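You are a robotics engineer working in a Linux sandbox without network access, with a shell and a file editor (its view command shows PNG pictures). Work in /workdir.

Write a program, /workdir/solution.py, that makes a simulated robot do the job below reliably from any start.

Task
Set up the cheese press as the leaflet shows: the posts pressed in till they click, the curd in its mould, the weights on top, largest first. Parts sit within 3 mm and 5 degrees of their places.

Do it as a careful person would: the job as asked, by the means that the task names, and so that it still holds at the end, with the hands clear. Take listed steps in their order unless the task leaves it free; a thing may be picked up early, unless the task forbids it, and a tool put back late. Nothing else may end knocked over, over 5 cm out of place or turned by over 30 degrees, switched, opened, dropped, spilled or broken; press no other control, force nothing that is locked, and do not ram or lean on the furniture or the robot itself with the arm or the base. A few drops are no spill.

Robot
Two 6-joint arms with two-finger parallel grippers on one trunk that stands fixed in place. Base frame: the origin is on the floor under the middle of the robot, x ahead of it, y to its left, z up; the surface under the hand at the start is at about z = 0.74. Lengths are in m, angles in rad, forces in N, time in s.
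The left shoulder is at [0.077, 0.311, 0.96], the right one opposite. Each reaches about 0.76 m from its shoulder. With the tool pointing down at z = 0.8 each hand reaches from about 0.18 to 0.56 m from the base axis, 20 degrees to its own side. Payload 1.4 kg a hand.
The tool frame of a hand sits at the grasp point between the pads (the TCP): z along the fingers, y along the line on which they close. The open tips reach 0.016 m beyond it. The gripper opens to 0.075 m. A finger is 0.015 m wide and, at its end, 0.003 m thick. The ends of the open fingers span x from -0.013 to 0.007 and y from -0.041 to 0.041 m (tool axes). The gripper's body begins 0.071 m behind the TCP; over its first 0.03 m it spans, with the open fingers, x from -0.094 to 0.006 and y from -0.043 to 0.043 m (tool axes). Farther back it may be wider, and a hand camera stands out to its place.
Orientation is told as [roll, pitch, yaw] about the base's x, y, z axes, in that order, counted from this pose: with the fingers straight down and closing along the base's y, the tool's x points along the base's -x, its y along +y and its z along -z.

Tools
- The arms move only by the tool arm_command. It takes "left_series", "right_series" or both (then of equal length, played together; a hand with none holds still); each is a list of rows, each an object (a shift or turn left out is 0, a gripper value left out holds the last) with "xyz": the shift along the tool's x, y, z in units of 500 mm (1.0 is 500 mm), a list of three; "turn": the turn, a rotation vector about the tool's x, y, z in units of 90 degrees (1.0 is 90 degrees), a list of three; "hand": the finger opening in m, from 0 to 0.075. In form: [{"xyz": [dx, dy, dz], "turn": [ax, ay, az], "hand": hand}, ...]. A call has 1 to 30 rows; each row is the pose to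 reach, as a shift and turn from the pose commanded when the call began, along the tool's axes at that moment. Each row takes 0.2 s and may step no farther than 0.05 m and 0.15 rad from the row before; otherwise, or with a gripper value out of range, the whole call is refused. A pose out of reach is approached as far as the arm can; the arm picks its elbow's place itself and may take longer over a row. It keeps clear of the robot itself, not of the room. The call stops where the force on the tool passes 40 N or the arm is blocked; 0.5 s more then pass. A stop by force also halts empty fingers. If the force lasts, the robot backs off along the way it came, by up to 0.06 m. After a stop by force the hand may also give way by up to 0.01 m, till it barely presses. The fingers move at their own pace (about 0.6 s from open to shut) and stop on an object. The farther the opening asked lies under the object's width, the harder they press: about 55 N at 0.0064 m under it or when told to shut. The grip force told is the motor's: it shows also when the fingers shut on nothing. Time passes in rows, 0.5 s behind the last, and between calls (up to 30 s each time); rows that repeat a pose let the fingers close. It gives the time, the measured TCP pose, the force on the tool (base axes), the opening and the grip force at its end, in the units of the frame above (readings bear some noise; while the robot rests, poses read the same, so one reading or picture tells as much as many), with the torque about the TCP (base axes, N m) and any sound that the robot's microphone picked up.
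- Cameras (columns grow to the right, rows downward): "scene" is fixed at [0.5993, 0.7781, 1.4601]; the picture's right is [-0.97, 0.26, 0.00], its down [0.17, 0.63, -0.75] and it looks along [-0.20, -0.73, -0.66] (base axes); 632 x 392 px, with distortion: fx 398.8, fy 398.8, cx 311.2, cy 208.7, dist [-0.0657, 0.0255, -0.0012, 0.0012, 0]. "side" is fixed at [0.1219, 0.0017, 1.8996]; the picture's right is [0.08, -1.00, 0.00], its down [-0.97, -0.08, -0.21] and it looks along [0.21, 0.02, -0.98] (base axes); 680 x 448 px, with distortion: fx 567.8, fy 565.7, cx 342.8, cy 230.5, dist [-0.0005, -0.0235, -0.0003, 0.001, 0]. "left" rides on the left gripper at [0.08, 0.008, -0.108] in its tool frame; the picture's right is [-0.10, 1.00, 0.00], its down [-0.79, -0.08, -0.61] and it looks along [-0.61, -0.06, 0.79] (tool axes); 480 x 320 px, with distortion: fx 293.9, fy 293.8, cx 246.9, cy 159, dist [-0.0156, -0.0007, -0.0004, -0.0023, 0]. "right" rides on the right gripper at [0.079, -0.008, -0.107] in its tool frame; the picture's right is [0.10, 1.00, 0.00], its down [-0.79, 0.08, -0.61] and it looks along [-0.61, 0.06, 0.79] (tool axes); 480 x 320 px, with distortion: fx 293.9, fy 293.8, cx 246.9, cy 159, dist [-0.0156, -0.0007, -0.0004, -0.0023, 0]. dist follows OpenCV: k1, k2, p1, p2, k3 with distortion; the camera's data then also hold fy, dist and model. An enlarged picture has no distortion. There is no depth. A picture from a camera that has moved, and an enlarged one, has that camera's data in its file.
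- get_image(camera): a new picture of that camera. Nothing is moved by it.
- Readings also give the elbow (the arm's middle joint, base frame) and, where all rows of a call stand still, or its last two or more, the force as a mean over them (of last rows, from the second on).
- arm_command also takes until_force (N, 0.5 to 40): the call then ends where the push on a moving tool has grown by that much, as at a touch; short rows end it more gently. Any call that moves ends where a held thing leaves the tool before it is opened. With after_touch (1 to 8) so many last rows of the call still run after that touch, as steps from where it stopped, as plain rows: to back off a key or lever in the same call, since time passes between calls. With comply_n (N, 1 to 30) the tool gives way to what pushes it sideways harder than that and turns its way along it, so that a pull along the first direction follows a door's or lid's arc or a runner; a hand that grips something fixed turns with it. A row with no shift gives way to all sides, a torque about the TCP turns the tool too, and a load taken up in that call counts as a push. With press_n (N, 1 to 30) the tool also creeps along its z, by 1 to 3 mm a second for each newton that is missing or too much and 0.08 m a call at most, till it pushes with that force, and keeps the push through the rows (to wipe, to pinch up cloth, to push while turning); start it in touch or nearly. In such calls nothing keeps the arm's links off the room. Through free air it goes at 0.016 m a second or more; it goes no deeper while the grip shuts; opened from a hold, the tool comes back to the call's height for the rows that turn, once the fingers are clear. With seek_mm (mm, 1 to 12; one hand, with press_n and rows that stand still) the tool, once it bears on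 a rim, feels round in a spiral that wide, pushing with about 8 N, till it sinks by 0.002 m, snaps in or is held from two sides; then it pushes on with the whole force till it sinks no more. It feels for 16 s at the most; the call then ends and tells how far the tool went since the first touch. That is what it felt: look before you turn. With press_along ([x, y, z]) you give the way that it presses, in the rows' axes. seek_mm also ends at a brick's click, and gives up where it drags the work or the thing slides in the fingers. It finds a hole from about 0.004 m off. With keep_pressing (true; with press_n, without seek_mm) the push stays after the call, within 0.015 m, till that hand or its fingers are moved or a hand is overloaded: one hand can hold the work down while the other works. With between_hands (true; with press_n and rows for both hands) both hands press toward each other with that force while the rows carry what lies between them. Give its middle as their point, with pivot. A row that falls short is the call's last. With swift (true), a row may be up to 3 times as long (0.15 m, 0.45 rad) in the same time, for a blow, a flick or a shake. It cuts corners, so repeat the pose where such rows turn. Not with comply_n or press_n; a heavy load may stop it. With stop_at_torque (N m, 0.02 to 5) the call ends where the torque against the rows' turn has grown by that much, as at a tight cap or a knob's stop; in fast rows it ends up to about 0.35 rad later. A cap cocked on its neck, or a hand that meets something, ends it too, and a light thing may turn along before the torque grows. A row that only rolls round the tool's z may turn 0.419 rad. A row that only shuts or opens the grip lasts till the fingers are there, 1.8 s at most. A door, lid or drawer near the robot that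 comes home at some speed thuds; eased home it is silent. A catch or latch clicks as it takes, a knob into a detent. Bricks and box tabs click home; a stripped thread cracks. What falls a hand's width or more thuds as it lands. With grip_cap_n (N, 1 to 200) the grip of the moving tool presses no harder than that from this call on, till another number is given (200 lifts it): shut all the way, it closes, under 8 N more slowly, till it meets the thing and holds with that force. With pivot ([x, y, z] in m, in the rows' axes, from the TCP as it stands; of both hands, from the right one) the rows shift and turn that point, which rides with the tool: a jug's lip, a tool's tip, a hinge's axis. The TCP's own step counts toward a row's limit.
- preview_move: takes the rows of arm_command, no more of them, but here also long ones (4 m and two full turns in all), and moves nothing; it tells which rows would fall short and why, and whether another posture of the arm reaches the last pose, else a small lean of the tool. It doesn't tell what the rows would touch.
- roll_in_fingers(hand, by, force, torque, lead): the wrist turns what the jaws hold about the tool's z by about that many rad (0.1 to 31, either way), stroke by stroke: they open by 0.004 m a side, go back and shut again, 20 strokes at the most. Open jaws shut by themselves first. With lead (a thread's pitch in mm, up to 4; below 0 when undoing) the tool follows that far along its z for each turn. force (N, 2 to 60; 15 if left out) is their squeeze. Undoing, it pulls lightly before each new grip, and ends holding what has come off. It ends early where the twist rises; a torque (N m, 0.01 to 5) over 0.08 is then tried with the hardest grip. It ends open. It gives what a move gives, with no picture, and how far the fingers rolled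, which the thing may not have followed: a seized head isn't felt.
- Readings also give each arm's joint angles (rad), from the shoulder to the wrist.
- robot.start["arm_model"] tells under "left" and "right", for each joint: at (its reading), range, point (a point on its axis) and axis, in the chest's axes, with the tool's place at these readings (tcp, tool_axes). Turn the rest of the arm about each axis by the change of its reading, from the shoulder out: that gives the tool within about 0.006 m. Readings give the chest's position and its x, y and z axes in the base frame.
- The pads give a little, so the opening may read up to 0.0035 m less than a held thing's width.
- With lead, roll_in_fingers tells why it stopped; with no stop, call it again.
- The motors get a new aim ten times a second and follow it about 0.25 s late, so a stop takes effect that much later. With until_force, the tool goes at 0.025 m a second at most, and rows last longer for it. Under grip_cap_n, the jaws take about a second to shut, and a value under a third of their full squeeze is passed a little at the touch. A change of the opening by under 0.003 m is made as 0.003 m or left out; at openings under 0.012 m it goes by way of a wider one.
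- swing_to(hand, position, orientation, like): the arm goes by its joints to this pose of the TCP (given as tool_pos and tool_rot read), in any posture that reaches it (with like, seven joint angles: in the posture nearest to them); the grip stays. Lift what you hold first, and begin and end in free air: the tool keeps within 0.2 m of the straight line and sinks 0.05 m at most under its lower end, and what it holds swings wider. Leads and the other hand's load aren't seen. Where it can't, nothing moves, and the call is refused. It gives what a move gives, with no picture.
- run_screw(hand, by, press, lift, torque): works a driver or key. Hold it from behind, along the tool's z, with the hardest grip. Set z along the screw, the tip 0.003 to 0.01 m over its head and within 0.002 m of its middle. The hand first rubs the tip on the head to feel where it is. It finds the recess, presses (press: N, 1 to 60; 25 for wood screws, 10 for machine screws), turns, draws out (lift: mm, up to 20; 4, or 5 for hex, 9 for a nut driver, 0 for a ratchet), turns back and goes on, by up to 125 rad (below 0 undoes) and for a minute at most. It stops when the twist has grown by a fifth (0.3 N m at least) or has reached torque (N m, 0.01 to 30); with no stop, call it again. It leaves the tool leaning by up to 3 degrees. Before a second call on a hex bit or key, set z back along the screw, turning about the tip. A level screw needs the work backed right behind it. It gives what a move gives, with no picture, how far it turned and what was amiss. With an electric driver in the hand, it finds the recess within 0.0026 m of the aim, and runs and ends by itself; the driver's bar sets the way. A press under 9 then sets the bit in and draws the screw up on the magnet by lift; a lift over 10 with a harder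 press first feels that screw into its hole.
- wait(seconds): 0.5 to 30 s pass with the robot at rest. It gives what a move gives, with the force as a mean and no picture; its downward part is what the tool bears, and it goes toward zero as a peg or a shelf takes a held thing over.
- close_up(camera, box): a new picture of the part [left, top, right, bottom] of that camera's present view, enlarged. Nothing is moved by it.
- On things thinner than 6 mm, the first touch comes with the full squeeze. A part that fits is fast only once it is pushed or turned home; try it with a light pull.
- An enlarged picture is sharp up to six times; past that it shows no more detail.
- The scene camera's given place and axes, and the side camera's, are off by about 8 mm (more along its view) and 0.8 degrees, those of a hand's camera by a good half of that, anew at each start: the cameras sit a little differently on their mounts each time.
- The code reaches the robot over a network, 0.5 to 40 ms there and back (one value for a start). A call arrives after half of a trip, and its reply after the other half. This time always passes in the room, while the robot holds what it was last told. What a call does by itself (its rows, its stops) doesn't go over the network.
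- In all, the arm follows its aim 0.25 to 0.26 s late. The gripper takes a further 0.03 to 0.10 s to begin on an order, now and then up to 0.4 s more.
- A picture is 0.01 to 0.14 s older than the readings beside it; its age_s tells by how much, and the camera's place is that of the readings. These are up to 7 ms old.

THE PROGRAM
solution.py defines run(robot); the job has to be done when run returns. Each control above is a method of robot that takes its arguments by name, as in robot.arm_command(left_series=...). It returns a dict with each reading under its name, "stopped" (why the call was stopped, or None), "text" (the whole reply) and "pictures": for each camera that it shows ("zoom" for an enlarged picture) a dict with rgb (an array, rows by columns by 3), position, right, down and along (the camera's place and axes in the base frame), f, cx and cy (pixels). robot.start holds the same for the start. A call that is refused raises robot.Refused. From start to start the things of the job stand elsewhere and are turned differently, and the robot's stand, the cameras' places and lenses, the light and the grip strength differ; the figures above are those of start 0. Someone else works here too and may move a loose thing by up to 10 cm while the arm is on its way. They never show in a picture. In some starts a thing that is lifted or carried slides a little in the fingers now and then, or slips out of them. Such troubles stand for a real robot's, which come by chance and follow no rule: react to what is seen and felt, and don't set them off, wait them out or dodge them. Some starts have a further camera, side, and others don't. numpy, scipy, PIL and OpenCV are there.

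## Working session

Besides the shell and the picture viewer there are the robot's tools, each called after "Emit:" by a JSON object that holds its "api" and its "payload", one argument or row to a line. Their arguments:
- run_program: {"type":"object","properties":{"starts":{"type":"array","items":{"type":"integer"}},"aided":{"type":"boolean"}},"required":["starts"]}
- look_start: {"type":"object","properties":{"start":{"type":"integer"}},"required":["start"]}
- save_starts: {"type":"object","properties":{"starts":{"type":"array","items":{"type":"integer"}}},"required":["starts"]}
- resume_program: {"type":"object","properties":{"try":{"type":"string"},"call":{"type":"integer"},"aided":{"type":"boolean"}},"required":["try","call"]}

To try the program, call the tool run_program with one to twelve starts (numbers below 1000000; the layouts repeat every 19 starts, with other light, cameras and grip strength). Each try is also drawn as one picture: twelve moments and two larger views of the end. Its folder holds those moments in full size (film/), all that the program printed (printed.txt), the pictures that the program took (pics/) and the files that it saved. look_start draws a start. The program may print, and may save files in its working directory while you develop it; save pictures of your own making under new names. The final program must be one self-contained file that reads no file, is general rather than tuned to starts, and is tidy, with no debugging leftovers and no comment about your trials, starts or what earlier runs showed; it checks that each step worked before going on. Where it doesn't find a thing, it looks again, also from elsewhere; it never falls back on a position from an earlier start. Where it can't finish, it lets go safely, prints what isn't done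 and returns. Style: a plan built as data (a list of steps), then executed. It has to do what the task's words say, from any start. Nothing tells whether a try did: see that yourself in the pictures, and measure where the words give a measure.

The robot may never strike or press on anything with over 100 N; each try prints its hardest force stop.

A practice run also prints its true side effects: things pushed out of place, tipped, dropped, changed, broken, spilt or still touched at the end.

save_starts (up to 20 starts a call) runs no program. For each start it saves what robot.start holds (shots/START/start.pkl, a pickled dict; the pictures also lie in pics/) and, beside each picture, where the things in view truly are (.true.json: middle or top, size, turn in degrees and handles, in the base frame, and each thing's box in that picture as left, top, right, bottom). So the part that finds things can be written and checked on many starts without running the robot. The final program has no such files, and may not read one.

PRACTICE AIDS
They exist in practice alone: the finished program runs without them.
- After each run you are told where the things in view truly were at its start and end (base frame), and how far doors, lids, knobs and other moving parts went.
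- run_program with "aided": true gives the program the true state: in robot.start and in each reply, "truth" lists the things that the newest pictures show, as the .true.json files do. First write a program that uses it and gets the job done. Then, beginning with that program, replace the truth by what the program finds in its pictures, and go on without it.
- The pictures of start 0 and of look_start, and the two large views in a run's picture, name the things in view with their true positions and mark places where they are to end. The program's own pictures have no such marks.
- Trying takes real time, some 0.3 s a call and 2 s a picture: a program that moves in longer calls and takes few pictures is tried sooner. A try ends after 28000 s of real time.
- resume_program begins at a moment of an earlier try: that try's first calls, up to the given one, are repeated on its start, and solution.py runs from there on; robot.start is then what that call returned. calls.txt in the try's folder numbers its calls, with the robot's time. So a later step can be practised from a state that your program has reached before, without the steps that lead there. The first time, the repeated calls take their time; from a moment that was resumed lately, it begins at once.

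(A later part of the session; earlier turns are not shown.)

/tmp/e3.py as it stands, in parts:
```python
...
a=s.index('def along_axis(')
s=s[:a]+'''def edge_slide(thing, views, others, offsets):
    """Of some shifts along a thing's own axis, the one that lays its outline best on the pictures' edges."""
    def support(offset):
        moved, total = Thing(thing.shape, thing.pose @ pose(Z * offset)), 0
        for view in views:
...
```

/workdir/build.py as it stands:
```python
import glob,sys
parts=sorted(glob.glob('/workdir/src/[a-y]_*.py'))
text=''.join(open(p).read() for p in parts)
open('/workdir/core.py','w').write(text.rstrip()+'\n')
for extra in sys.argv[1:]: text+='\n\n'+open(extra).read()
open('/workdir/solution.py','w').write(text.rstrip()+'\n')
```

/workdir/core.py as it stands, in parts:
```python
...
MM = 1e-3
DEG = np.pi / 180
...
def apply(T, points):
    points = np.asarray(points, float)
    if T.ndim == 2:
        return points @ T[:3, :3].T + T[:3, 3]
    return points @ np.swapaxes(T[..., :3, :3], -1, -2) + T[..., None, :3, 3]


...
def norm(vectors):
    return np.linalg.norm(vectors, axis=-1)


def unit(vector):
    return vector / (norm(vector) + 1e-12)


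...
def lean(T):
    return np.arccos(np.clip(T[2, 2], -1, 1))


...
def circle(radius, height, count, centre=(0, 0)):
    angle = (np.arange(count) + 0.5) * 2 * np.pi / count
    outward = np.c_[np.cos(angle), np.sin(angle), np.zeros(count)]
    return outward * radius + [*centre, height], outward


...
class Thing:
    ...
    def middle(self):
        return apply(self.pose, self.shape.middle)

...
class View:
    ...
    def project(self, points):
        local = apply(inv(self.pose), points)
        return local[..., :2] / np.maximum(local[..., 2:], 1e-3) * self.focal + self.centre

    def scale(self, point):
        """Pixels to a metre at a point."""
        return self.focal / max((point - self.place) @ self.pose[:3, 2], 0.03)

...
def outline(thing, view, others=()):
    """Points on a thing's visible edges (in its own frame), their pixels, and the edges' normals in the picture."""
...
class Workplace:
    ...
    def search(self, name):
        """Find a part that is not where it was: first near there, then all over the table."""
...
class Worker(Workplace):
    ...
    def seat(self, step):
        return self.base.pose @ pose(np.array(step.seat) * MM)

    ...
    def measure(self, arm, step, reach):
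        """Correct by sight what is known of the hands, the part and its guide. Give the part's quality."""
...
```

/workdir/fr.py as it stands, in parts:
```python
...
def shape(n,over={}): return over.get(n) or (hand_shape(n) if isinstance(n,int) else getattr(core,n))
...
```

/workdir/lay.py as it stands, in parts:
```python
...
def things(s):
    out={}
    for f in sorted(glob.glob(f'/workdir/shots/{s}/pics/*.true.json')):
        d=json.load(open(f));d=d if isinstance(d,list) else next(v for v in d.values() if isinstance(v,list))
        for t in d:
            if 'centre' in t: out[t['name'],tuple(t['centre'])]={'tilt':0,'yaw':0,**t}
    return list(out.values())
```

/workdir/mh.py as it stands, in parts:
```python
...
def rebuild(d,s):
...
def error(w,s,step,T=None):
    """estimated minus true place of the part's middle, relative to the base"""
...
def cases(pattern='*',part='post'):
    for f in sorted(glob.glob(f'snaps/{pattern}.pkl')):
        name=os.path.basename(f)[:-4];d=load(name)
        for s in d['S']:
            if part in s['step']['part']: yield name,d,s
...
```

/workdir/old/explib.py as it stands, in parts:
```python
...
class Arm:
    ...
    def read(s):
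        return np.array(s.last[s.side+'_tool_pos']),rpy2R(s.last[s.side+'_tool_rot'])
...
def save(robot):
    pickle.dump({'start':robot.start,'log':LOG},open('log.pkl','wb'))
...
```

```bash
cd /workdir; cat src/e_vision.py
```

```text
# ---------------------------------------------------------------- fitting outlines to pictures

class View:
    """An undistorted picture with the pose of its camera, and the hand that carries the camera."""

    def __init__(self, picture):
        self.rgb = picture['rgb']
        self.focal, self.centre = picture['f'], np.array([picture['cx'], picture['cy']])
        axes = Rotation.from_matrix(np.c_[picture['right'], picture['down'], picture['along']]).as_matrix()
        self.pose = pose(picture['position'], axes)
        self.tones = cv2.GaussianBlur(np.sqrt(self.rgb.astype(np.float32) + 8) * 16, (0, 0), 0.8)
        self.joints = self.hand = self.mount = None
        self.ignored = ()  # things of which it shows too little to be trusted

    @property
    def place(self):
        return self.pose[:3, 3]

    def project(self, points):
        local = apply(inv(self.pose), points)
        return local[..., :2] / np.maximum(local[..., 2:], 1e-3) * self.focal + self.centre

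    def scale(self, point):
        """Pixels to a metre at a point."""
        return self.focal / max((point - self.place) @ self.pose[:3, 2], 0.03)

    def on_level(self, pixels, height):
        rays = np.c_[(pixels - self.centre) / self.focal, np.ones(len(pixels))] @ self.pose[:3, :3].T
        return self.place + rays * (height - self.place[2]) / np.minimum(rays[:, 2:], -0.05)

    def sample(self, image, pixels):
        pixels = pixels.astype(np.float32)
        return cv2.remap(image, pixels[..., 0], pixels[..., 1], cv2.INTER_LINEAR, borderMode=cv2.BORDER_REPLICATE)

    def sees(self, points, others=()):
        pixels = self.project(points)
        seen = ((pixels > 4) & (pixels < np.array(self.rgb.shape[1::-1]) - 5)).all(1)
        blocks = [(thing, 0.7 * MM) for thing in others]
        if self.hand:
            blocks.append((Thing(self.hand, self.pose @ inv(self.mount)), 1.5 * MM))
        return seen & unhidden(points, self.place, blocks, seen)


def unhidden(points, eye, blocks, asked):
    """Which of the points asked for are behind none of the blocks: things, each grown by a margin."""
    free = asked.copy()
    way = points - eye
    for thing, margin in blocks:
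        towards = thing.middle - eye
        nearest = way * np.clip(way @ towards / (way * way).sum(1), 0, 1)[:, None]
        close = np.flatnonzero(free & (norm(nearest - towards) < thing.shape.size + margin))
        if len(close):
            back = inv(thing.pose)
            free[close] = ~thing.shape.hides(apply(back, points[close]), apply(back, eye), margin)
    return free


def outline(thing, view, others=()):
    """Points on a thing's visible edges (in its own frame), their pixels, and the edges' normals in the picture."""
    eye = apply(inv(thing.pose), view.place)
    points, tangents = thing.shape.edges(eye, 6 / view.scale(thing.middle))
    shown = view.sees(apply(thing.pose, points), [other for other in others if other is not thing])
    shown[shown] = ~thing.shape.hides(points[shown], eye, -0.1 * MM)
    points, tangents = points[shown], tangents[shown]
    pixels = view.project(apply(thing.pose, points))
    along = view.project(apply(thing.pose, points + 0.1 * MM * tangents)) - pixels
    return points, pixels, along[:, ::-1] * [-1, 1] / (norm(along)[:, None] + 1e-12)


def crossings(view, pixels, normals, reach):
    """Along each normal, the offsets and strengths of the picture's edges that run across it."""
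    offsets = np.arange(-reach - 2, reach + 3)
    across = pixels[:, None] + offsets[:, None] * normals[:, None]
    left, middle, right = (view.sample(view.tones, across + side * normals[:, None, ::-1] * [1, -1])
                           for side in (-1.5, 0, 1.5))
    mean = (left + middle + right) / 3
    slope = norm(mean[:, 2:] - mean[:, :-2]) / 2
    before, at, after = slope[:, :-2], slope[:, 1:-1], slope[:, 2:]
    strength = at - norm(left - right)[:, 2:-2] / 3
    peak = (at >= before) & (at > after) & (strength > 0.8)
    exact = offsets[2:-2] + peak * 0.5 * (before - after) / np.minimum(before - 2 * at + after, -1e-6)
    return exact, strength * peak


@dataclass
class Freedom:
    """Things and views that may move together, by about sigma along and round the axes of a frame."""
    members: list
    frame: np.ndarray
    sigma: np.ndarray


@dataclass
class Match:
    found: dict              # for each thing and view, the edge points that were found and that were looked for
    information: np.ndarray  # the inverse covariance of the freedoms

    def count(self, thing, views=None):
        counts = [count for (t, view), count in self.found.items() if t is thing and (not views or view in views)]
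        return np.sum(counts + [(0, 0)], axis=0)

    def quality(self, thing, views=None):
        found, sought = self.count(thing, views)
        return found / (sought + 5)

    def worst(self, thing):
        """The quality in the view that bears a thing out least."""
        return min([(found + 4) / (sought + 5) for (t, _), (found, sought) in self.found.items() if t is thing] or [0])


def fit(things, views, freedoms, others=(), reach=5 * MM):
    """Move the members of the freedoms till the things' outlines lie on the edges in the views."""
    others = set(things) | set(others)
    weights = np.concatenate([freedom.sigma for freedom in freedoms]) ** -2.0
    moved = np.zeros(len(weights))
    widths = [reach]
    while widths[-1] > 0.35 * MM:
        widths.append(widths[-1] / 1.6)
    for width in widths:
        traces = []
        for thing, view in itertools.product(things, views):
            points, pixels, normals = outline(thing, view, others)
            if len(points) and thing not in view.ignored:
                blur = max(1.2, width * view.scale(thing.middle))
                traces.append((thing, view, points, pixels, normals, blur,
                               *crossings(view, pixels, normals, int(2 * blur + 2))))
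        for _ in range(3):
            information, pull, found = np.diag(weights), -weights * moved, {}
            for thing, view, points, pixels, normals, blur, offsets, strengths in traces:
                world = apply(thing.pose, points)
                local = apply(inv(view.pose), world)
                misses = offsets - ((view.project(world) - pixels) * normals).sum(1)[:, None]
                best = (strengths / (strengths + 6) * np.exp(-0.5 * (misses / blur) ** 2)).argmax(1)
                miss, strength = (values[np.arange(len(best)), best] for values in (misses, strengths))
                trust = strength / (strength + 4) * np.clip(1 - (miss / 2 / blur) ** 2, 0, 1) ** 2 / blur ** 2
                shift = np.c_[normals, -(normals * local[:, :2]).sum(1) / local[:, 2]] * view.focal / local[:, 2:]
                shift = shift @ view.pose[:3, :3].T
                slopes = np.zeros((len(points), len(freedoms), 6))
                for i, freedom in enumerate(freedoms):
                    sign = (thing in freedom.members) - (view in freedom.members)
                    if sign:
                        axes, origin = freedom.frame[:3, :3], freedom.frame[:3, 3]
                        slopes[:, i] = sign * np.c_[shift @ axes, np.cross(world - origin, shift) @ axes]
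                slopes = slopes.reshape(len(points), -1)
                information += slopes.T @ (slopes * trust[:, None])
                pull += slopes.T @ (trust * miss)
                found[thing, view] = ((np.abs(miss) < 1.1 * blur) & (strength > 1.2)).sum(), len(points)
            change = np.linalg.solve(information, pull)
            moved += change
            for freedom, step in zip(freedoms, change.reshape(-1, 6)):
                motion = freedom.frame @ pose(step[:3], turn(step[3:])) @ inv(freedom.frame)
                freedom.frame = motion @ freedom.frame
                for member in freedom.members:
                    member.pose = motion @ member.pose
    return Match(found, information)


def loose(thing, shift, angle):
    """The freedom of one thing about its middle, along the room's axes."""
    return Freedom([thing], pose(thing.middle), spread(shift, angle))


def borne_out(things, view, others):
    """How many points of some things' outlines a view shows."""
    eye = copy.copy(view)
    match = fit(things, [eye], [Freedom([eye], eye.pose, spread(2, 0.4))], others, 4 * MM)
    return sum(match.count(thing)[0] for thing in things)


def slide(thing, view, others=(), reach=15 * MM):
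    """The shift across a view, within reach, that lays a thing's outline best on the picture's edges."""
    points, pixels, normals = outline(thing, view, others)
    if len(points) < 10:
        return np.zeros(3)
    scale = view.scale(thing.middle)
    step = max(1.5, reach * scale / 14)
    steps = np.arange(-reach * scale // step, reach * scale // step + 1) * step
    shifts = np.stack(np.meshgrid(steps, steps), -1).reshape(-1, 2)
    smooth = cv2.GaussianBlur(view.tones, (0, 0), 0.6 * step)
    gx, gy = (view.sample(cv2.Sobel(smooth, -1, *order, scale=step / 16), pixels[:, None] + shifts)
              for order in ((1, 0), (0, 1)))
    nx, ny = normals.T[..., None, None]
    strength = np.maximum(norm(gx * nx + gy * ny) - 2 * norm(gx * ny - gy * nx), 0)
    score = (strength / (strength + 3)).mean(0) * (1 - 0.1 * (norm(shifts) / (reach * scale)) ** 2)
    return view.pose[:3, :2] @ shifts[score.argmax()] / scale


def level_slide(thing, view, others, reach):
    """The level shift that does the same."""
    slid = thing.middle + slide(thing, view, others, reach)
    return view.on_level(view.project([slid]), thing.middle[2])[0] - thing.middle


def edge_slide(thing, views, others, offsets):
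    """Of some shifts along a thing's own axis, the one that lays its outline best on the pictures' edges."""
    def support(offset):
        moved, total = Thing(thing.shape, thing.pose @ pose(Z * offset)), 0
        for view in views:
            points, pixels, normals = outline(moved, view, others)
            if len(points):
                strengths = crossings(view, pixels, normals, round(max(1.5, MM * view.scale(moved.middle))))[1].max(1)
                total += (strengths / (strengths + 3) - 0.35).sum()
        return total

    return max(offsets, key=support)


def brass_slide(post, views, others):
    """The shift along a post's axis that lays its foot on brass and its shaft on steel in the pictures."""
    heights, brassy = np.arange(-45, 80, 0.5) * MM, 0
    for view in views:
        facing = unit(apply(inv(post.pose), view.place) * [1, 1, 0]) * POST.radius
        points = apply(post.pose, facing + np.outer(heights, Z))
        red, _, blue = view.sample(view.tones, view.project(points)[None])[0].T
        brassy = brassy + np.clip((np.log(red / blue) - 0.53) / 0.15, -1, 1) * view.sees(points, others)
    offsets = np.arange(-45, 45, 0.5) * MM
    levels = heights - offsets[:, None]
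    expected = ((levels > 3 * MM) & (levels < BRASS + 10 * MM)) * np.sign(BRASS - levels)
    return offsets[(expected @ brassy - 0.05 * np.abs(offsets) / MM).argmax()]


def refit(thing, views, others, frame, sigma, swings):
    """Follow a thing that may have slid along its axis or swung about a frame's y axis; give the fit's quality."""
    others = [other for other in others if other is not thing]

    def fitted(start, reach):
        trial = Thing(thing.shape, start)
        return trial, fit([trial], views, [Freedom([trial], frame, sigma)], others, reach)

    best = -1, None
    for angle in swings:
        trial, match = fitted(frame @ pose(axes=about(Y, angle)) @ inv(frame) @ thing.pose, 4 * MM)
        slid = (brass_slide(trial, views, others) if thing.shape is POST
                else edge_slide(trial, views, others, np.arange(-39, 7, 1.5) * MM))
        if abs(slid) > 2 * MM:
            moved, again = fitted(trial.pose @ pose(Z * slid), 2.5 * MM)
            if thing.shape is POST or again.count(moved) @ [1, -0.5] > match.count(trial) @ [1, -0.5]:
                trial, match = moved, again
        best = max(best, (match.quality(trial) - 0.06 * bool(angle), trial.pose), key=by_score)
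        if match.worst(trial) > 0.72:
            break
    quality, thing.pose = best
    return quality
```

```bash
cd /workdir; cat > m9.py <<'E'
from mh import *
from dev import sheet
import cv2
ims=[];E=[]
for name,d,s in cases('03*','curd'):
    if name.startswith('lay') or any(a['held'] for a in s['arms']): continue
    w,arm,step=rebuild(d,s)
    try: q=w.measure(arm,step,s['reach'])
    except Trouble as t: print(name,t);continue
    e=error(w,s,step);c=w.things['the curd'];E.append(e)
    print(name,s['side'],'q %.2f'%q,'err',e,'lean %.1f'%(lean(c.pose)/DEG),'off',(c.place-w.seat(step)[:3,3])*1e3,'dirs',[unit(c.middle-v.place).round(1) for v in w.V],[len(outline(c,v,w.scenery+[arm.hand])[0]) for v in w.V])
    if len(ims)<12:
        for v in w.V:
            k=3.0*1200/v.scale(c.middle)
            im=cv2.resize(v.rgb,None,fx=k,fy=k,interpolation=cv2.INTER_CUBIC)
            for t in (c,w.things['the mould']):
                for p in outline(t,v,w.scenery+[arm.hand])[1]: cv2.circle(im,tuple(np.round(((p+0.5)*k-0.5)*16).astype(int).tolist()),16,(255,0,255) if t is c else (0,160,0),-1,cv2.LINE_AA,4)
            cc=((v.project(apply(c.pose,Z*0.045))+.5)*k).astype(int);h=150;ims.append(np.pad(im,((h,h),(h,h),(0,0)))[cc[1]:cc[1]+2*h,cc[0]:cc[0]+2*h])
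print(np.mean(E,0),np.std(E,0))
Image.fromarray(np.vstack([np.hstack(ims[i:i+4]) for i in (0,4,8)])).save('v/curd_insp.png')
E
python build.py >/dev/null; OMP_NUM_THREADS=1 python m9.py; python final.py
```

```text
031_start158 left q 0.84 err [-0.28 -0.64  0.55] lean 1.8 off [ 1.31 -0.55  0.56] dirs [array([ 0.60, -0.40, -0.70]), array([ 0.40,  0.80, -0.50])] [26, 15]
031_start160 left q 0.81 err [ 1.17 -2.11 -2.76] lean 2.4 off [-1.30 -2.50 -2.75] dirs [array([ 0.30, -0.40, -0.80]), array([ 0.70,  0.70, -0.40])] [43, 0]
031_start177 left q 0.90 err [-0.41 -0.09  0.61] lean 1.2 off [ 0.26 -0.25  0.61] dirs [array([ 0.50, -0.40, -0.70]), array([ 0.30,  0.80, -0.60])] [27, 19]
031_start179 left q 0.85 err [ 2.27 -2.81 -2.50] lean 1.7 off [ 0.72 -1.70 -2.49] dirs [array([ 0.40, -0.40, -0.80]), array([ 0.60,  0.60, -0.40])] [35, 0]
031_start180 left q 0.75 err [ 1.15 -1.53 -3.17] lean 2.1 off [ 1.48 -2.41 -3.16] dirs [array([ 0.40, -0.30, -0.90]), array([ 0.40,  0.80, -0.40])] [46, 0]
031_start181 left q 0.86 err [-0.58 -0.08  0.27] lean 1.8 off [ 2.99  1.95  0.28] dirs [array([ 0.70, -0.40, -0.60]), array([-0.10,  0.80, -0.60])] [19, 19]
031_start182 left q 0.82 err [ 0.24  0.26  0.44] lean 2.2 off [-1.43 -3.54  0.45] dirs [array([ 0.10, -0.60, -0.80]), array([ 0.30,  0.80, -0.60])] [34, 17]
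031_start183 left q 0.77 err [ 0.68 -1.18 -3.07] lean 2.5 off [ 0.01 -0.75 -3.05] dirs [array([ 0.30, -0.30, -0.90]), array([ 0.60,  0.70, -0.40])] [52, 0]
031_start184 left q 0.80 err [ 0.83  0.36 -0.15] lean 2.4 off [ 1.29 -0.03 -0.14] dirs [array([ 0.50, -0.40, -0.80]), array([ 0.50,  0.70, -0.50])] [33, 13]
031_start185 left q 0.74 err [ 0.03 -0.16 -0.69] lean 4.4 off [ 0.14  0.93 -0.64] dirs [array([ 0.20, -0.40, -0.90]), array([-0.20,  0.90, -0.40])] [57, 8]
031_start187 left q 0.74 err [ 0.30 -0.47 -0.17] lean 2.5 off [-0.29  0.23 -0.15] dirs [array([ 0.40, -0.40, -0.80]), array([ 0.60,  0.70, -0.50])] [34, 14]
031_start188 left q 0.69 err [ 0.37 -0.91 -0.51] lean 3.7 off [ 2.44 -1.43 -0.47] dirs [array([ 0.40, -0.50, -0.80]), array([ 0.60,  0.70, -0.40])] [33, 6]
[ 0.48 -0.78 -0.93] [ 0.77  0.93  1.43]
unused: []
 in edges {'eye'}
 in edges {'eye'}
 in hides {'eye', 'margin'}
 in outlook {'obstacles'}
long: [] lines 2158
```

View /workdir/v/curd_insp.png

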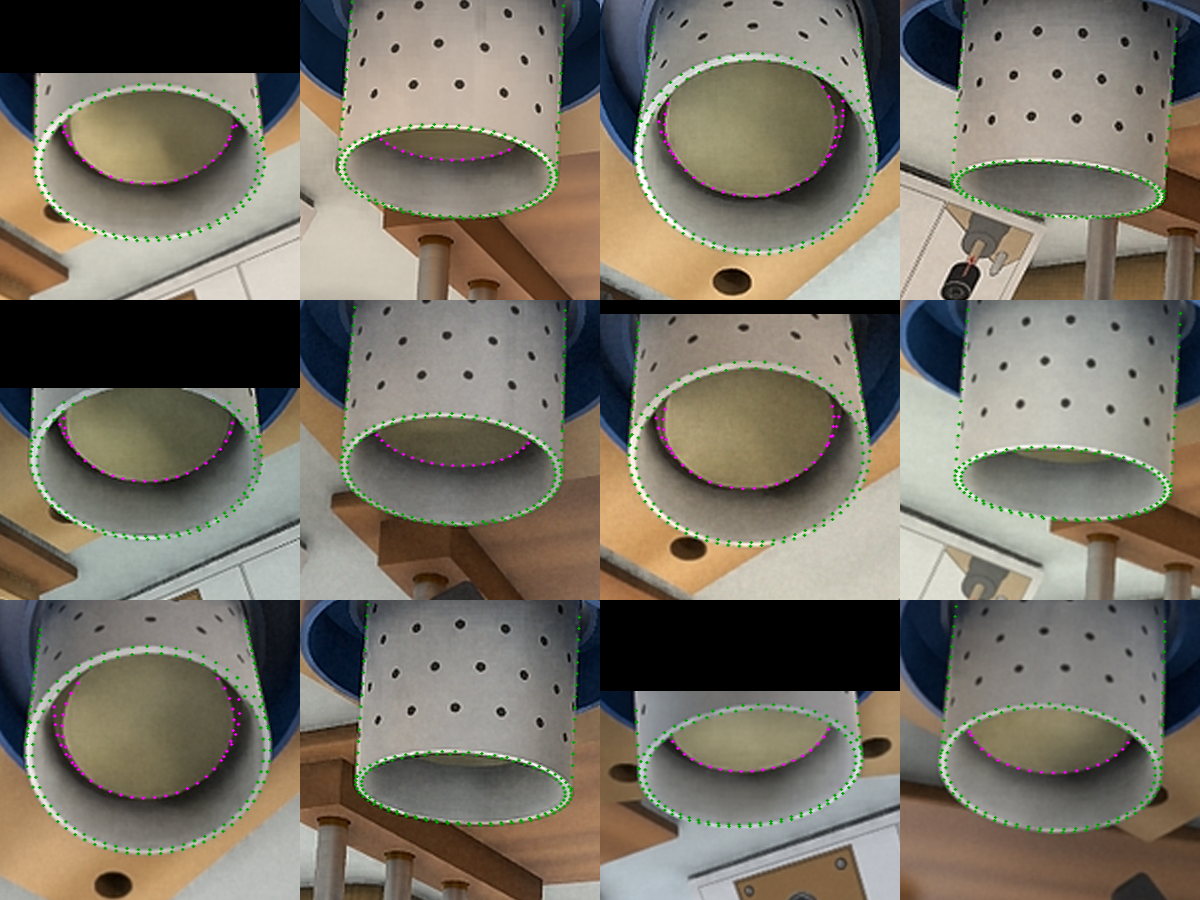

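```bash
cd /workdir; python build.py >/dev/null; (OMP_NUM_THREADS=1 timeout 550 python - <<'E'
from snap import *
E
); cat > m9.py <<'E'
from mh import *
E={}
for name,d,s in cases('0*','curd'):
    if any(a['held'] for a in s['arms']): continue
    w,arm,step=rebuild(d,s)
    try: q=w.measure(arm,step,s['reach'])
    except Trouble as t: print(name,t);continue
    e=error(w,s,step);c=w.things['the curd'];seat=w.seat(step)[:3,3]
    if e is None or norm(c.place-seat)>0.008: continue
    true=(c.middle*1e3-e)[:2]
    top=apply(c.pose,Z*c.shape.height)
    V={'foot':c.place,'middle':c.middle,'top':top}
    for nm,p,h in (('top',top,c.shape.height),('mid',c.middle,c.shape.height/2)):
        for dz in (0,0.5):
            a=p-w.V[0].place; V['%s slid %.1f'%(nm,dz)]=p+a*(seat[2]+h+dz*MM-p[2])/a[2]
    for k,p in V.items(): E.setdefault(k,[]).append(p[:2]*1e3-true)
for k,e in E.items(): print(k,len(e),np.mean(e,0),np.std(e,0),'max %.1f'%norm(np.array(e)).max())
E
OMP_NUM_THREADS=1 python m9.py; python final.py >/dev/null
```

```text
foot 24 [ 0.4 -0.5] [ 0.8  0.9] max 3.2
middle 24 [ 0.3 -0.8] [ 0.8  0.8] max 3.6
top 24 [ 0.1 -1.1] [ 1.3  0.9] max 4.1
top slid 0.0 24 [-0.1 -0.8] [ 0.8  0.6] max 2.0
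top slid 0.5 24 [-0.4 -0.5] [ 0.8  0.6] max 2.2
mid slid 0.0 24 [ 0.1 -0.6] [ 0.4  0.5] max 1.7
mid slid 0.5 24 [-0.2 -0.3] [ 0.4  0.5] max 1.4
```

```bash
cd /workdir; python build.py >/dev/null; cat > m10.py <<'E'
from mh import *
def job(part):
    E={};Zs=[]
    for name,d,s in cases('0*',part):
        if any(a['held'] for a in s['arms']): continue
        w,arm,step=rebuild(d,s)
        try: q=w.measure(arm,step,s['reach'])
        except Trouble as t: continue
        e=error(w,s,step);c=w.things[step.part];seat=w.seat(step)[:3,3]
        if e is None or norm(c.place-seat)>0.008: continue
        true=(c.middle*1e3-e)[:2]
        V={'foot':c.place,'middle':c.middle};Zs.append((c.place-seat)[2]*1e3)
        p=c.middle;a=p-w.V[0].place; V['slid']=p+a*(seat[2]+c.shape.middle[2]-p[2])/a[2]
        for k,p in V.items(): E.setdefault(k,[]).append(p[:2]*1e3-true)
    return part+' z %.1f %.1f '%(np.mean(Zs),np.std(Zs))+' | '.join('%s %d %s %s max %.1f'%(k,len(e),np.mean(e,0),np.std(e,0),norm(np.array(e)).max()) for k,e in E.items())
with mp.Pool(2) as P:
    for l in P.map(job,['dish','mould','follower','pusher','plate','large','middle','small'],1): print(l)
E
OMP_NUM_THREADS=1 timeout 560 python m10.py; python final.py >/dev/null
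```

```text
dish z 0.4 0.1 foot 24 [-0.2 -0.0] [ 0.4  0.4] max 1.0 | middle 24 [-0.2  0.0] [ 0.4  0.4] max 1.0 | slid 24 [ 0.0 -0.2] [ 0.4  0.4] max 1.2
mould z 0.6 0.2 foot 24 [-0.1  0.0] [ 0.4  0.5] max 0.9 | middle 24 [-0.1  0.1] [ 0.4  0.4] max 0.9 | slid 24 [ 0.3 -0.3] [ 0.4  0.5] max 1.7
follower z 1.2 0.1 foot 24 [-0.2 -0.2] [ 0.4  0.5] max 1.2 | middle 24 [-0.2 -0.3] [ 0.4  0.5] max 1.3 | slid 24 [ 0.6 -1.0] [ 0.4  0.5] max 2.4
pusher z 0.8 0.2 foot 24 [ 0.1  0.1] [ 0.4  0.5] max 1.6 | middle 24 [ 0.1 -0.0] [ 0.4  0.6] max 1.5 | slid 24 [ 0.6 -0.5] [ 0.5  0.6] max 1.9
plate z 1.4 0.3 foot 22 [-0.2 -0.0] [ 0.4  0.4] max 1.3 | middle 22 [-0.1 -0.0] [ 0.4  0.4] max 1.2 | slid 22 [ 0.8  1.0] [ 0.6  0.7] max 2.9
large z 0.6 0.3 foot 22 [ 0.2 -0.1] [ 0.4  0.5] max 1.1 | middle 22 [-0.0 -0.1] [ 0.4  0.4] max 1.0 | slid 22 [ 0.5  0.4] [ 0.6  0.6] max 2.1
middle z 1.1 0.2 foot 22 [ 0.4 -0.1] [ 0.3  0.6] max 1.4 | middle 22 [ 0.2 -0.1] [ 0.3  0.5] max 1.0 | slid 22 [ 1.0  0.7] [ 0.8  0.7] max 2.5
small z 1.4 0.2 foot 22 [ 0.2 -0.1] [ 0.5  0.5] max 1.3 | middle 22 [ 0.1 -0.2] [ 0.4  0.5] max 1.2 | slid 22 [ 1.5  1.3] [ 0.6  0.9] max 4.9
```

```bash
cd /workdir; cat > t43.py <<'E'
"""the last measures before and after letting go, where a part ended more than a limit off"""
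import sys,glob,numpy as np,re
lim=float(sys.argv[1]);N=0;B=0
for run in sorted(sum([glob.glob('runs/'+p+'_*') for p in sys.argv[2:]],[])):
    try: L=open(run+'/notes.txt').read().split('\n')
    except: continue
    seq=[]
    for l in L:
        if '=====' in l: step=l.split('=====')[1];seq=[]
        if ' down ' in l: seq.append('DOWN')
        m=re.search(r'off \[(.*?)\] lean (\S+)',l)
        if not m: continue
        off=np.array(m.group(1).split(),float);seq.append('%.1f,%.1f,%.0f/%s'%(*off,m.group(2)))
        if ' insp ' in l and 'post' not in step and 'curd' not in step:
            N+=1
            if np.hypot(*off[:2])>lim: B+=1;print(run[5:].replace('start',''),step[5:].replace('the ','')[:9],' '.join(seq[-7:]))
print(B,'of',N)
E
python t43.py 1.6 031 032 033 034
```

```text
031_158 pusher 0.8,1.1,48/1.2 1.9,2.5,20/0.3 0.6,-1.3,4/0.7 -0.4,-0.4,1/0.6 DOWN 0.1,0.1,1/0.5 0.9,1.4,1/0.3
031_158 small wei -1.0,-1.0,38/0.4 0.9,-0.0,36/0.9 0.0,0.3,2/2.1 -0.1,-0.5,4/0.3 DOWN 2.3,1.8,2/0.7 1.6,1.0,1/0.6
031_160 small wei 0.9,1.3,58/0.6 0.0,0.5,38/0.6 -0.1,0.5,3/0.4 DOWN 1.1,1.3,1/0.6 1.2,1.4,1/1.7
031_177 plate 1.6,0.4,45/0.2 0.4,-0.4,42/0.3 0.7,0.9,5/0.2 -0.1,0.6,2/0.3 DOWN 0.9,1.6,2/0.6 0.8,1.5,2/0.2
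031_177 middle we 0.2,1.6,64/0.4 0.4,1.4,64/0.5 1.6,0.2,64/0.3 -0.1,-0.7,2/0.2 DOWN 2.6,1.0,2/1.5 2.4,0.5,1/0.6
031_177 small wei 2.1,0.3,57/0.6 1.0,0.9,38/0.2 -0.7,0.7,4/0.2 DOWN 1.8,1.5,2/1.0 1.2,1.4,2/0.8
031_180 small wei -0.8,2.5,37/1.5 -0.9,1.8,40/1.1 0.9,1.6,37/0.4 0.4,-0.0,1/1.3 DOWN 1.6,2.1,2/2.0 0.9,1.9,1/0.2
031_181 plate -0.7,1.3,42/0.2 0.6,-0.4,45/0.3 1.1,0.5,4/0.2 0.6,0.1,2/0.2 DOWN 1.3,0.9,2/1.1 1.4,1.0,1/0.1
031_181 middle we 2.7,1.0,76/1.5 1.1,1.1,64/0.4 -0.1,0.3,1/0.3 DOWN 1.7,1.8,2/0.8 1.8,1.7,1/0.5
031_181 small wei -0.6,-2.4,65/0.3 0.9,2.1,36/0.2 0.6,1.8,38/0.1 0.3,0.8,4/0.6 DOWN 1.7,1.7,2/0.9 1.7,1.4,2/0.5
031_182 follower -0.0,-0.7,2/1.7 0.6,0.9,3/1.0 0.4,1.1,3/0.3 0.3,0.3,2/0.4 DOWN 1.5,-0.4,1/0.0 1.4,-0.9,1/0.3
031_182 middle we 0.1,0.6,64/0.1 0.4,1.6,4/0.5 -0.2,1.1,1/0.2 -0.1,0.9,1/0.2 DOWN 1.6,1.3,2/1.2 1.5,1.4,1/0.5
031_187 plate 0.8,1.7,64/0.8 0.8,1.2,45/0.3 0.3,-0.1,42/0.1 -0.2,0.8,3/0.5 DOWN 0.3,1.7,1/0.9 0.1,2.3,1/0.2
032_158 pusher -1.6,-2.4,2/0.2 -1.0,-1.1,1/0.7 1.3,1.1,2/0.1 0.4,1.3,1/0.1 DOWN 0.2,0.6,1/0.1 2.2,1.2,1/0.3
032_180 pusher 1.3,2.0,22/0.7 -0.0,1.8,21/0.6 -0.6,0.9,2/0.4 -0.4,-0.9,2/0.7 DOWN -0.4,-0.8,1/1.1 -0.8,-2.0,0/2.9
032_180 small wei -1.1,1.8,36/0.5 -1.0,1.5,36/0.5 1.6,0.8,38/0.2 0.7,0.3,4/0.3 DOWN 1.6,0.8,2/1.1 1.5,0.9,1/0.7
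032_183 small wei -0.2,1.6,38/0.1 -0.9,0.8,38/0.3 -0.3,0.1,38/0.3 0.3,0.1,2/0.5 DOWN 1.7,0.8,2/0.4 2.0,0.7,2/2.2
032_186 re mould  0.5,0.9,1/0.1 -0.4,1.3,1/0.2 -1.3,0.6,3/1.3 -1.7,-0.7,1/0.2
032_186 plate 1.8,-2.8,65/0.1 0.9,0.2,44/0.5 -0.1,0.5,3/0.3 DOWN 0.6,1.4,2/0.4 0.6,1.5,1/0.1
032_186 large wei -3.6,-1.7,105/1.2 0.3,2.9,87/0.0 0.4,1.1,90/0.4 0.3,-0.4,2/0.7 DOWN 1.6,0.6,1/0.7 1.6,1.0,1/1.2
032_189 plate 1.1,-0.0,45/0.3 0.1,-1.1,4/0.5 1.3,-0.2,2/0.5 -0.0,0.6,2/0.5 DOWN 1.2,1.5,1/0.7 1.1,1.7,0/0.6
032_189 middle we 0.7,1.1,64/0.5 -0.2,1.0,2/0.3 0.0,1.0,2/0.3 -0.2,0.7,2/0.2 DOWN 1.4,0.7,2/0.6 1.7,0.9,1/1.2
032_189 small wei 2.4,2.3,57/0.3 1.2,1.9,39/0.1 -0.4,1.7,4/0.7 -0.6,0.8,3/0.5 DOWN 1.4,1.8,2/1.2 1.1,1.7,2/0.4
032_193 follower -0.2,0.6,1/1.8 0.6,0.8,2/0.6 0.9,0.6,2/0.1 -1.0,-0.3,2/1.1 DOWN -0.8,-1.4,1/0.9 -1.1,-1.4,1/0.8
032_195 small wei -0.1,0.5,63/0.4 -0.4,2.4,36/0.2 0.2,2.0,40/0.2 0.8,-0.3,4/1.0 DOWN 1.5,0.6,2/1.0 1.6,0.3,1/0.3
032_197 large wei 1.1,-0.8,103/1.7 0.4,-0.9,89/0.5 1.5,0.0,91/0.2 0.6,0.7,3/0.6 DOWN 1.6,1.9,2/1.3 1.5,2.1,1/1.1
032_197 middle we 3.2,-1.3,83/0.0 1.0,1.7,62/0.4 -0.3,0.8,2/0.0 DOWN 0.6,1.7,1/0.6 0.8,1.9,1/1.5
033_158 plate 0.3,-1.4,68/0.4 1.8,-2.1,44/0.2 -0.0,0.7,43/0.4 0.2,0.9,4/0.2 DOWN 1.1,1.4,2/0.9 1.7,1.5,1/0.2
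033_177 follower -1.7,0.5,42/1.0 -1.1,-1.1,19/0.2 -1.1,-1.3,2/1.3 -0.1,-0.3,2/0.7 DOWN 1.7,-0.6,1/0.7 1.5,-0.9,1/0.4
033_177 plate -0.4,0.2,40/0.4 -0.4,1.0,4/0.2 -0.7,0.7,2/0.1 -0.7,0.6,2/0.1 DOWN 1.5,1.0,2/0.9 1.6,1.4,1/0.1
033_177 middle we 2.5,2.2,62/0.6 6.2,3.1,65/1.4 2.7,1.5,63/0.3 0.1,0.3,3/0.2 DOWN 3.3,1.6,2/1.6 3.2,1.5,1/0.4
033_177 middle we 6.2,3.1,65/1.4 2.7,1.5,63/0.3 0.1,0.3,3/0.2 DOWN 3.3,1.6,2/1.6 3.2,1.5,1/0.4 3.1,1.1,0/1.9
033_186 mould 3.1,-1.3,30/1.0 -0.6,-1.0,9/0.3 0.4,-1.6,4/0.2 0.6,0.3,2/0.4 DOWN 0.6,0.3,1/0.8 -0.2,2.2,0/1.2
034_158 pusher 0.3,-2.8,21/0.5 2.6,0.8,21/0.4 1.6,0.4,22/0.1 -0.5,-0.7,3/0.1 DOWN -0.3,-2.6,1/1.4 1.1,-2.0,1/0.5
034_158 small wei 1.8,-0.1,62/1.1 0.1,1.2,36/0.4 -1.0,1.1,2/0.3 0.5,0.4,2/0.2 DOWN 1.0,0.5,2/1.1 1.7,0.9,2/0.7
034_186 plate -2.3,-3.2,68/0.2 -0.3,-0.0,43/0.2 -0.6,0.1,2/0.3 DOWN 0.3,1.5,1/0.5 0.6,1.5,1/0.2
034_186 middle we -5.6,-2.0,81/3.7 -1.9,0.6,64/1.1 -0.4,-0.3,63/0.4 0.7,-0.6,2/1.0 DOWN 1.9,-0.5,2/0.3 2.2,-1.0,1/1.3
37 of 255
```

```bash
cd /workdir; ls v | grep -i -E 'leaf|page|manual' ; ls v | wc -l; ls pics | head; ls old; cat ed.py; sed -n 1,60p fake.py
```

```text
13
cal.pkl
explib.py
kin.py
src_011
src_017
src_022
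src_025
src_028
src_030
src_032
src_035
t1.py
t2.py
t3.py
t4.py
t5.py
t6.py
t7.py
t8.py
t9.py
vis.py
def sub(p,*pairs):
    s=open(p).read()
    for a,b in zip(pairs[::2],pairs[1::2]):
        assert s.count(a)==1,(p,a,s.count(a));s=s.replace(a,b)
    open(p,'w').write(s)
# offline smoke test: a robot with perfect joints and black pictures, true things put in by hand
from tplan import *
import core
core.print=lambda *a:None
for h in HOLDS.values(): h.weight=0
class Fake:
    class Refused(Exception): pass
    def __init__(s,start):
        s.start=start;s.state=dict(start);s.state['stopped']=None;s.calls=[];s.T={};s.rows=0
        for k in('left','right'): s.T[k]=pose(start[k+'_tool_pos'],Rotation.from_euler('xyz',start[k+'_tool_rot']).as_matrix()@FINGERS_DOWN)
        s.M={k:inv(s.T[k])@View(start['pictures'][k]).pose for k in s.T}
    def arm_command(s,**kw):
        s.calls.append(kw)
        for k in s.T:
            T0=s.T[k]
            for r in kw.get(k+'_series',[]):
                T=T0@pose(np.array(r.get('xyz',[0,0,0]))*.5,turn(np.array(r.get('turn',[0.,0,0]))*np.pi/2));g=gap(T,s.T[k]);s.rows+=1
                assert norm(g[:3])<=0.05 and norm(g[3:])<=0.15,g
                s.T[k]=T
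                if 'hand' in r: s.state[k+'_gripper_width']=r['hand'] or s.width
            s.state[k+'_tool_pos']=s.T[k][:3,3];s.state[k+'_tool_rot']=Rotation.from_matrix(s.T[k][:3,:3]@FINGERS_DOWN).as_euler('xyz')
            m=1 if k=='left' else -1;q=backward(np.array(s.start['chest position'])+[0.06,0.3*m,0],s.T[k])
            s.state[k+'_joint angles']=[-m*q[0],q[1],0,q[2],q[3],m*q[4]+np.pi/2,m*q[5]]
        return dict(s.state)
    def close_up(s,camera,box):
        s.calls.append(box);C=s.T[camera]@s.M[camera];z=480/(box[2]-box[0])
        return {'pictures':{'zoom':dict(rgb=np.zeros((320,480,3),np.uint8),f=294*z,cx=(247-box[0])*z,cy=(159-box[1])*z,position=C[:3,3],right=C[:3,0],down=C[:3,1],along=C[:3,2])}}
def one(s):
    r=Fake(pickle.load(open(f'shots/{s}/start.pkl','rb')));P=Worker(r);W=world(s);t=time.time();o=[]
    for a in P.arms: a.move(a.station(*REST))
    P.things={'the '+{'large':'large weight','middle':'middle weight','small':'small weight'}.get(k,k) if 'post' not in k else f'post {int(k[4])+1}':v for k,v in W.items()}
    far=max(W['rack'].place[0],W['base'].place[0])/MM+45
    P.fixtures.append(Thing(Convex([(x,y,z) for y in(-300,300) for x,z in((far,740),(far+135,1010),(far+400,1010),(far+400,740))]),np.eye(4)))
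    P.middles={a:np.array([.4,.28*a.outward,.75]) for a in P.arms}
    P.check_base=lambda *a:None;P.spot=lambda *a:True;P.check_grip=lambda *a:None;P.measure=lambda *a:1
    def note(k,*a):
        if k=='pushed': P.arms[0].sounds='snap'
        if k=='grasp' and a[0].score<0.6: o.append(f'{step.part} g{a[0].score:.1f}')
        if k=='grasp' and type(step) is Press: o.append(f'P{a[0].arm.side[0]}{a[0].score:.1f}/{np.degrees(np.arcsin(a[0].tool[2,0]))*-1:.0f}')
        if k=='closed' and type(step) is Put and a[0].side!=('left' if step.part[4:8] not in('plat','larg','midd','smal') else 'right'): o.append(f'{step.part} by {a[0].side}')
        if k in('trouble','staged'): o.append(f'{step.part} {k} {a[0] if a else ""}')
    P.note=note
    real_path=path_to;low=[1]
    def spy(arm,goal,obs,other):
        route=real_path(arm,goal,obs,other)
        if route:
            st=[arm.tool]+route;T=np.vstack([arm.between(a,b,np.linspace(0,1,3+int(norm(gap(a,b)*LEVERS)/0.003))) for a,b in zip(st,st[1:])])
            rm=load_room(arm,T,P.scenery);d=np.minimum(norm(T[:,:2,3]-T[0,:2,3]),norm(T[:,:2,3]-T[-1,:2,3]))
            bad=(rm<np.minimum(rm[0],rm[-1])-0.002)&(rm<0.008)|(d>0.008)&(rm<0.01)
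            if bad.any(): o.append(f'{type(step).__name__} {step.part} room {rm[bad].min()*1e3:.0f} ends {rm[0]*1e3:.0f},{rm[-1]*1e3:.0f} d{d[bad].max()*1e3:.0f}')
        else: o.append(f'{step.part} noway')
        return route
    core.path_to=spy
    holes=sorted(HOLES,key=lambda h:-norm(apply(W['base'].pose,np.r_[h,0]*MM)-P.arms[0].axis))
    Centre.part='the mould'
    for step in leaflet_steps(holes):
        if type(step) is Centre: P.things['the mould'].pose[0,3]+=0.002
        r.width=HOLDS[P.things[step.part].shape].width*MM
        try: P.do(step)
        except Trouble as e: o.append(f'FAIL {e}');break
```

```bash
cd /workdir; ls v; sed -n 60,80p fake.py; ls runs | head -20; python - <<'E'
from PIL import Image
im=Image.open('start0/pics/000_side.png');print(im.size)
E
```

```text
a.png
b.png
c.png
curd_insp.png
layouts.txt
scene_0.png
scene_12.png
scene_18.png
scene_6.png
side_0.png
side_12.png
side_18.png
side_6.png
        except Trouble as e: o.append(f'FAIL {e}');break
    return f'{s} {list(dict.fromkeys(o))} calls {len(r.calls)} t {time.time()-t:.0f}'
if __name__=='__main__':
    with mp.Pool(2) as P:
        for l in P.imap(one,eval(sys.argv[1])): print(l,flush=True)
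002_start4
003_start0
004_start0
004_start1
004_start7
005_start0
006_start20
006_start21
006_start22
007_start23
007_start24
007_start25
007_start27
007_start28
007_start29
007_start30
007_start31
007_start34
007_start35
007_start36
(680, 448)
```

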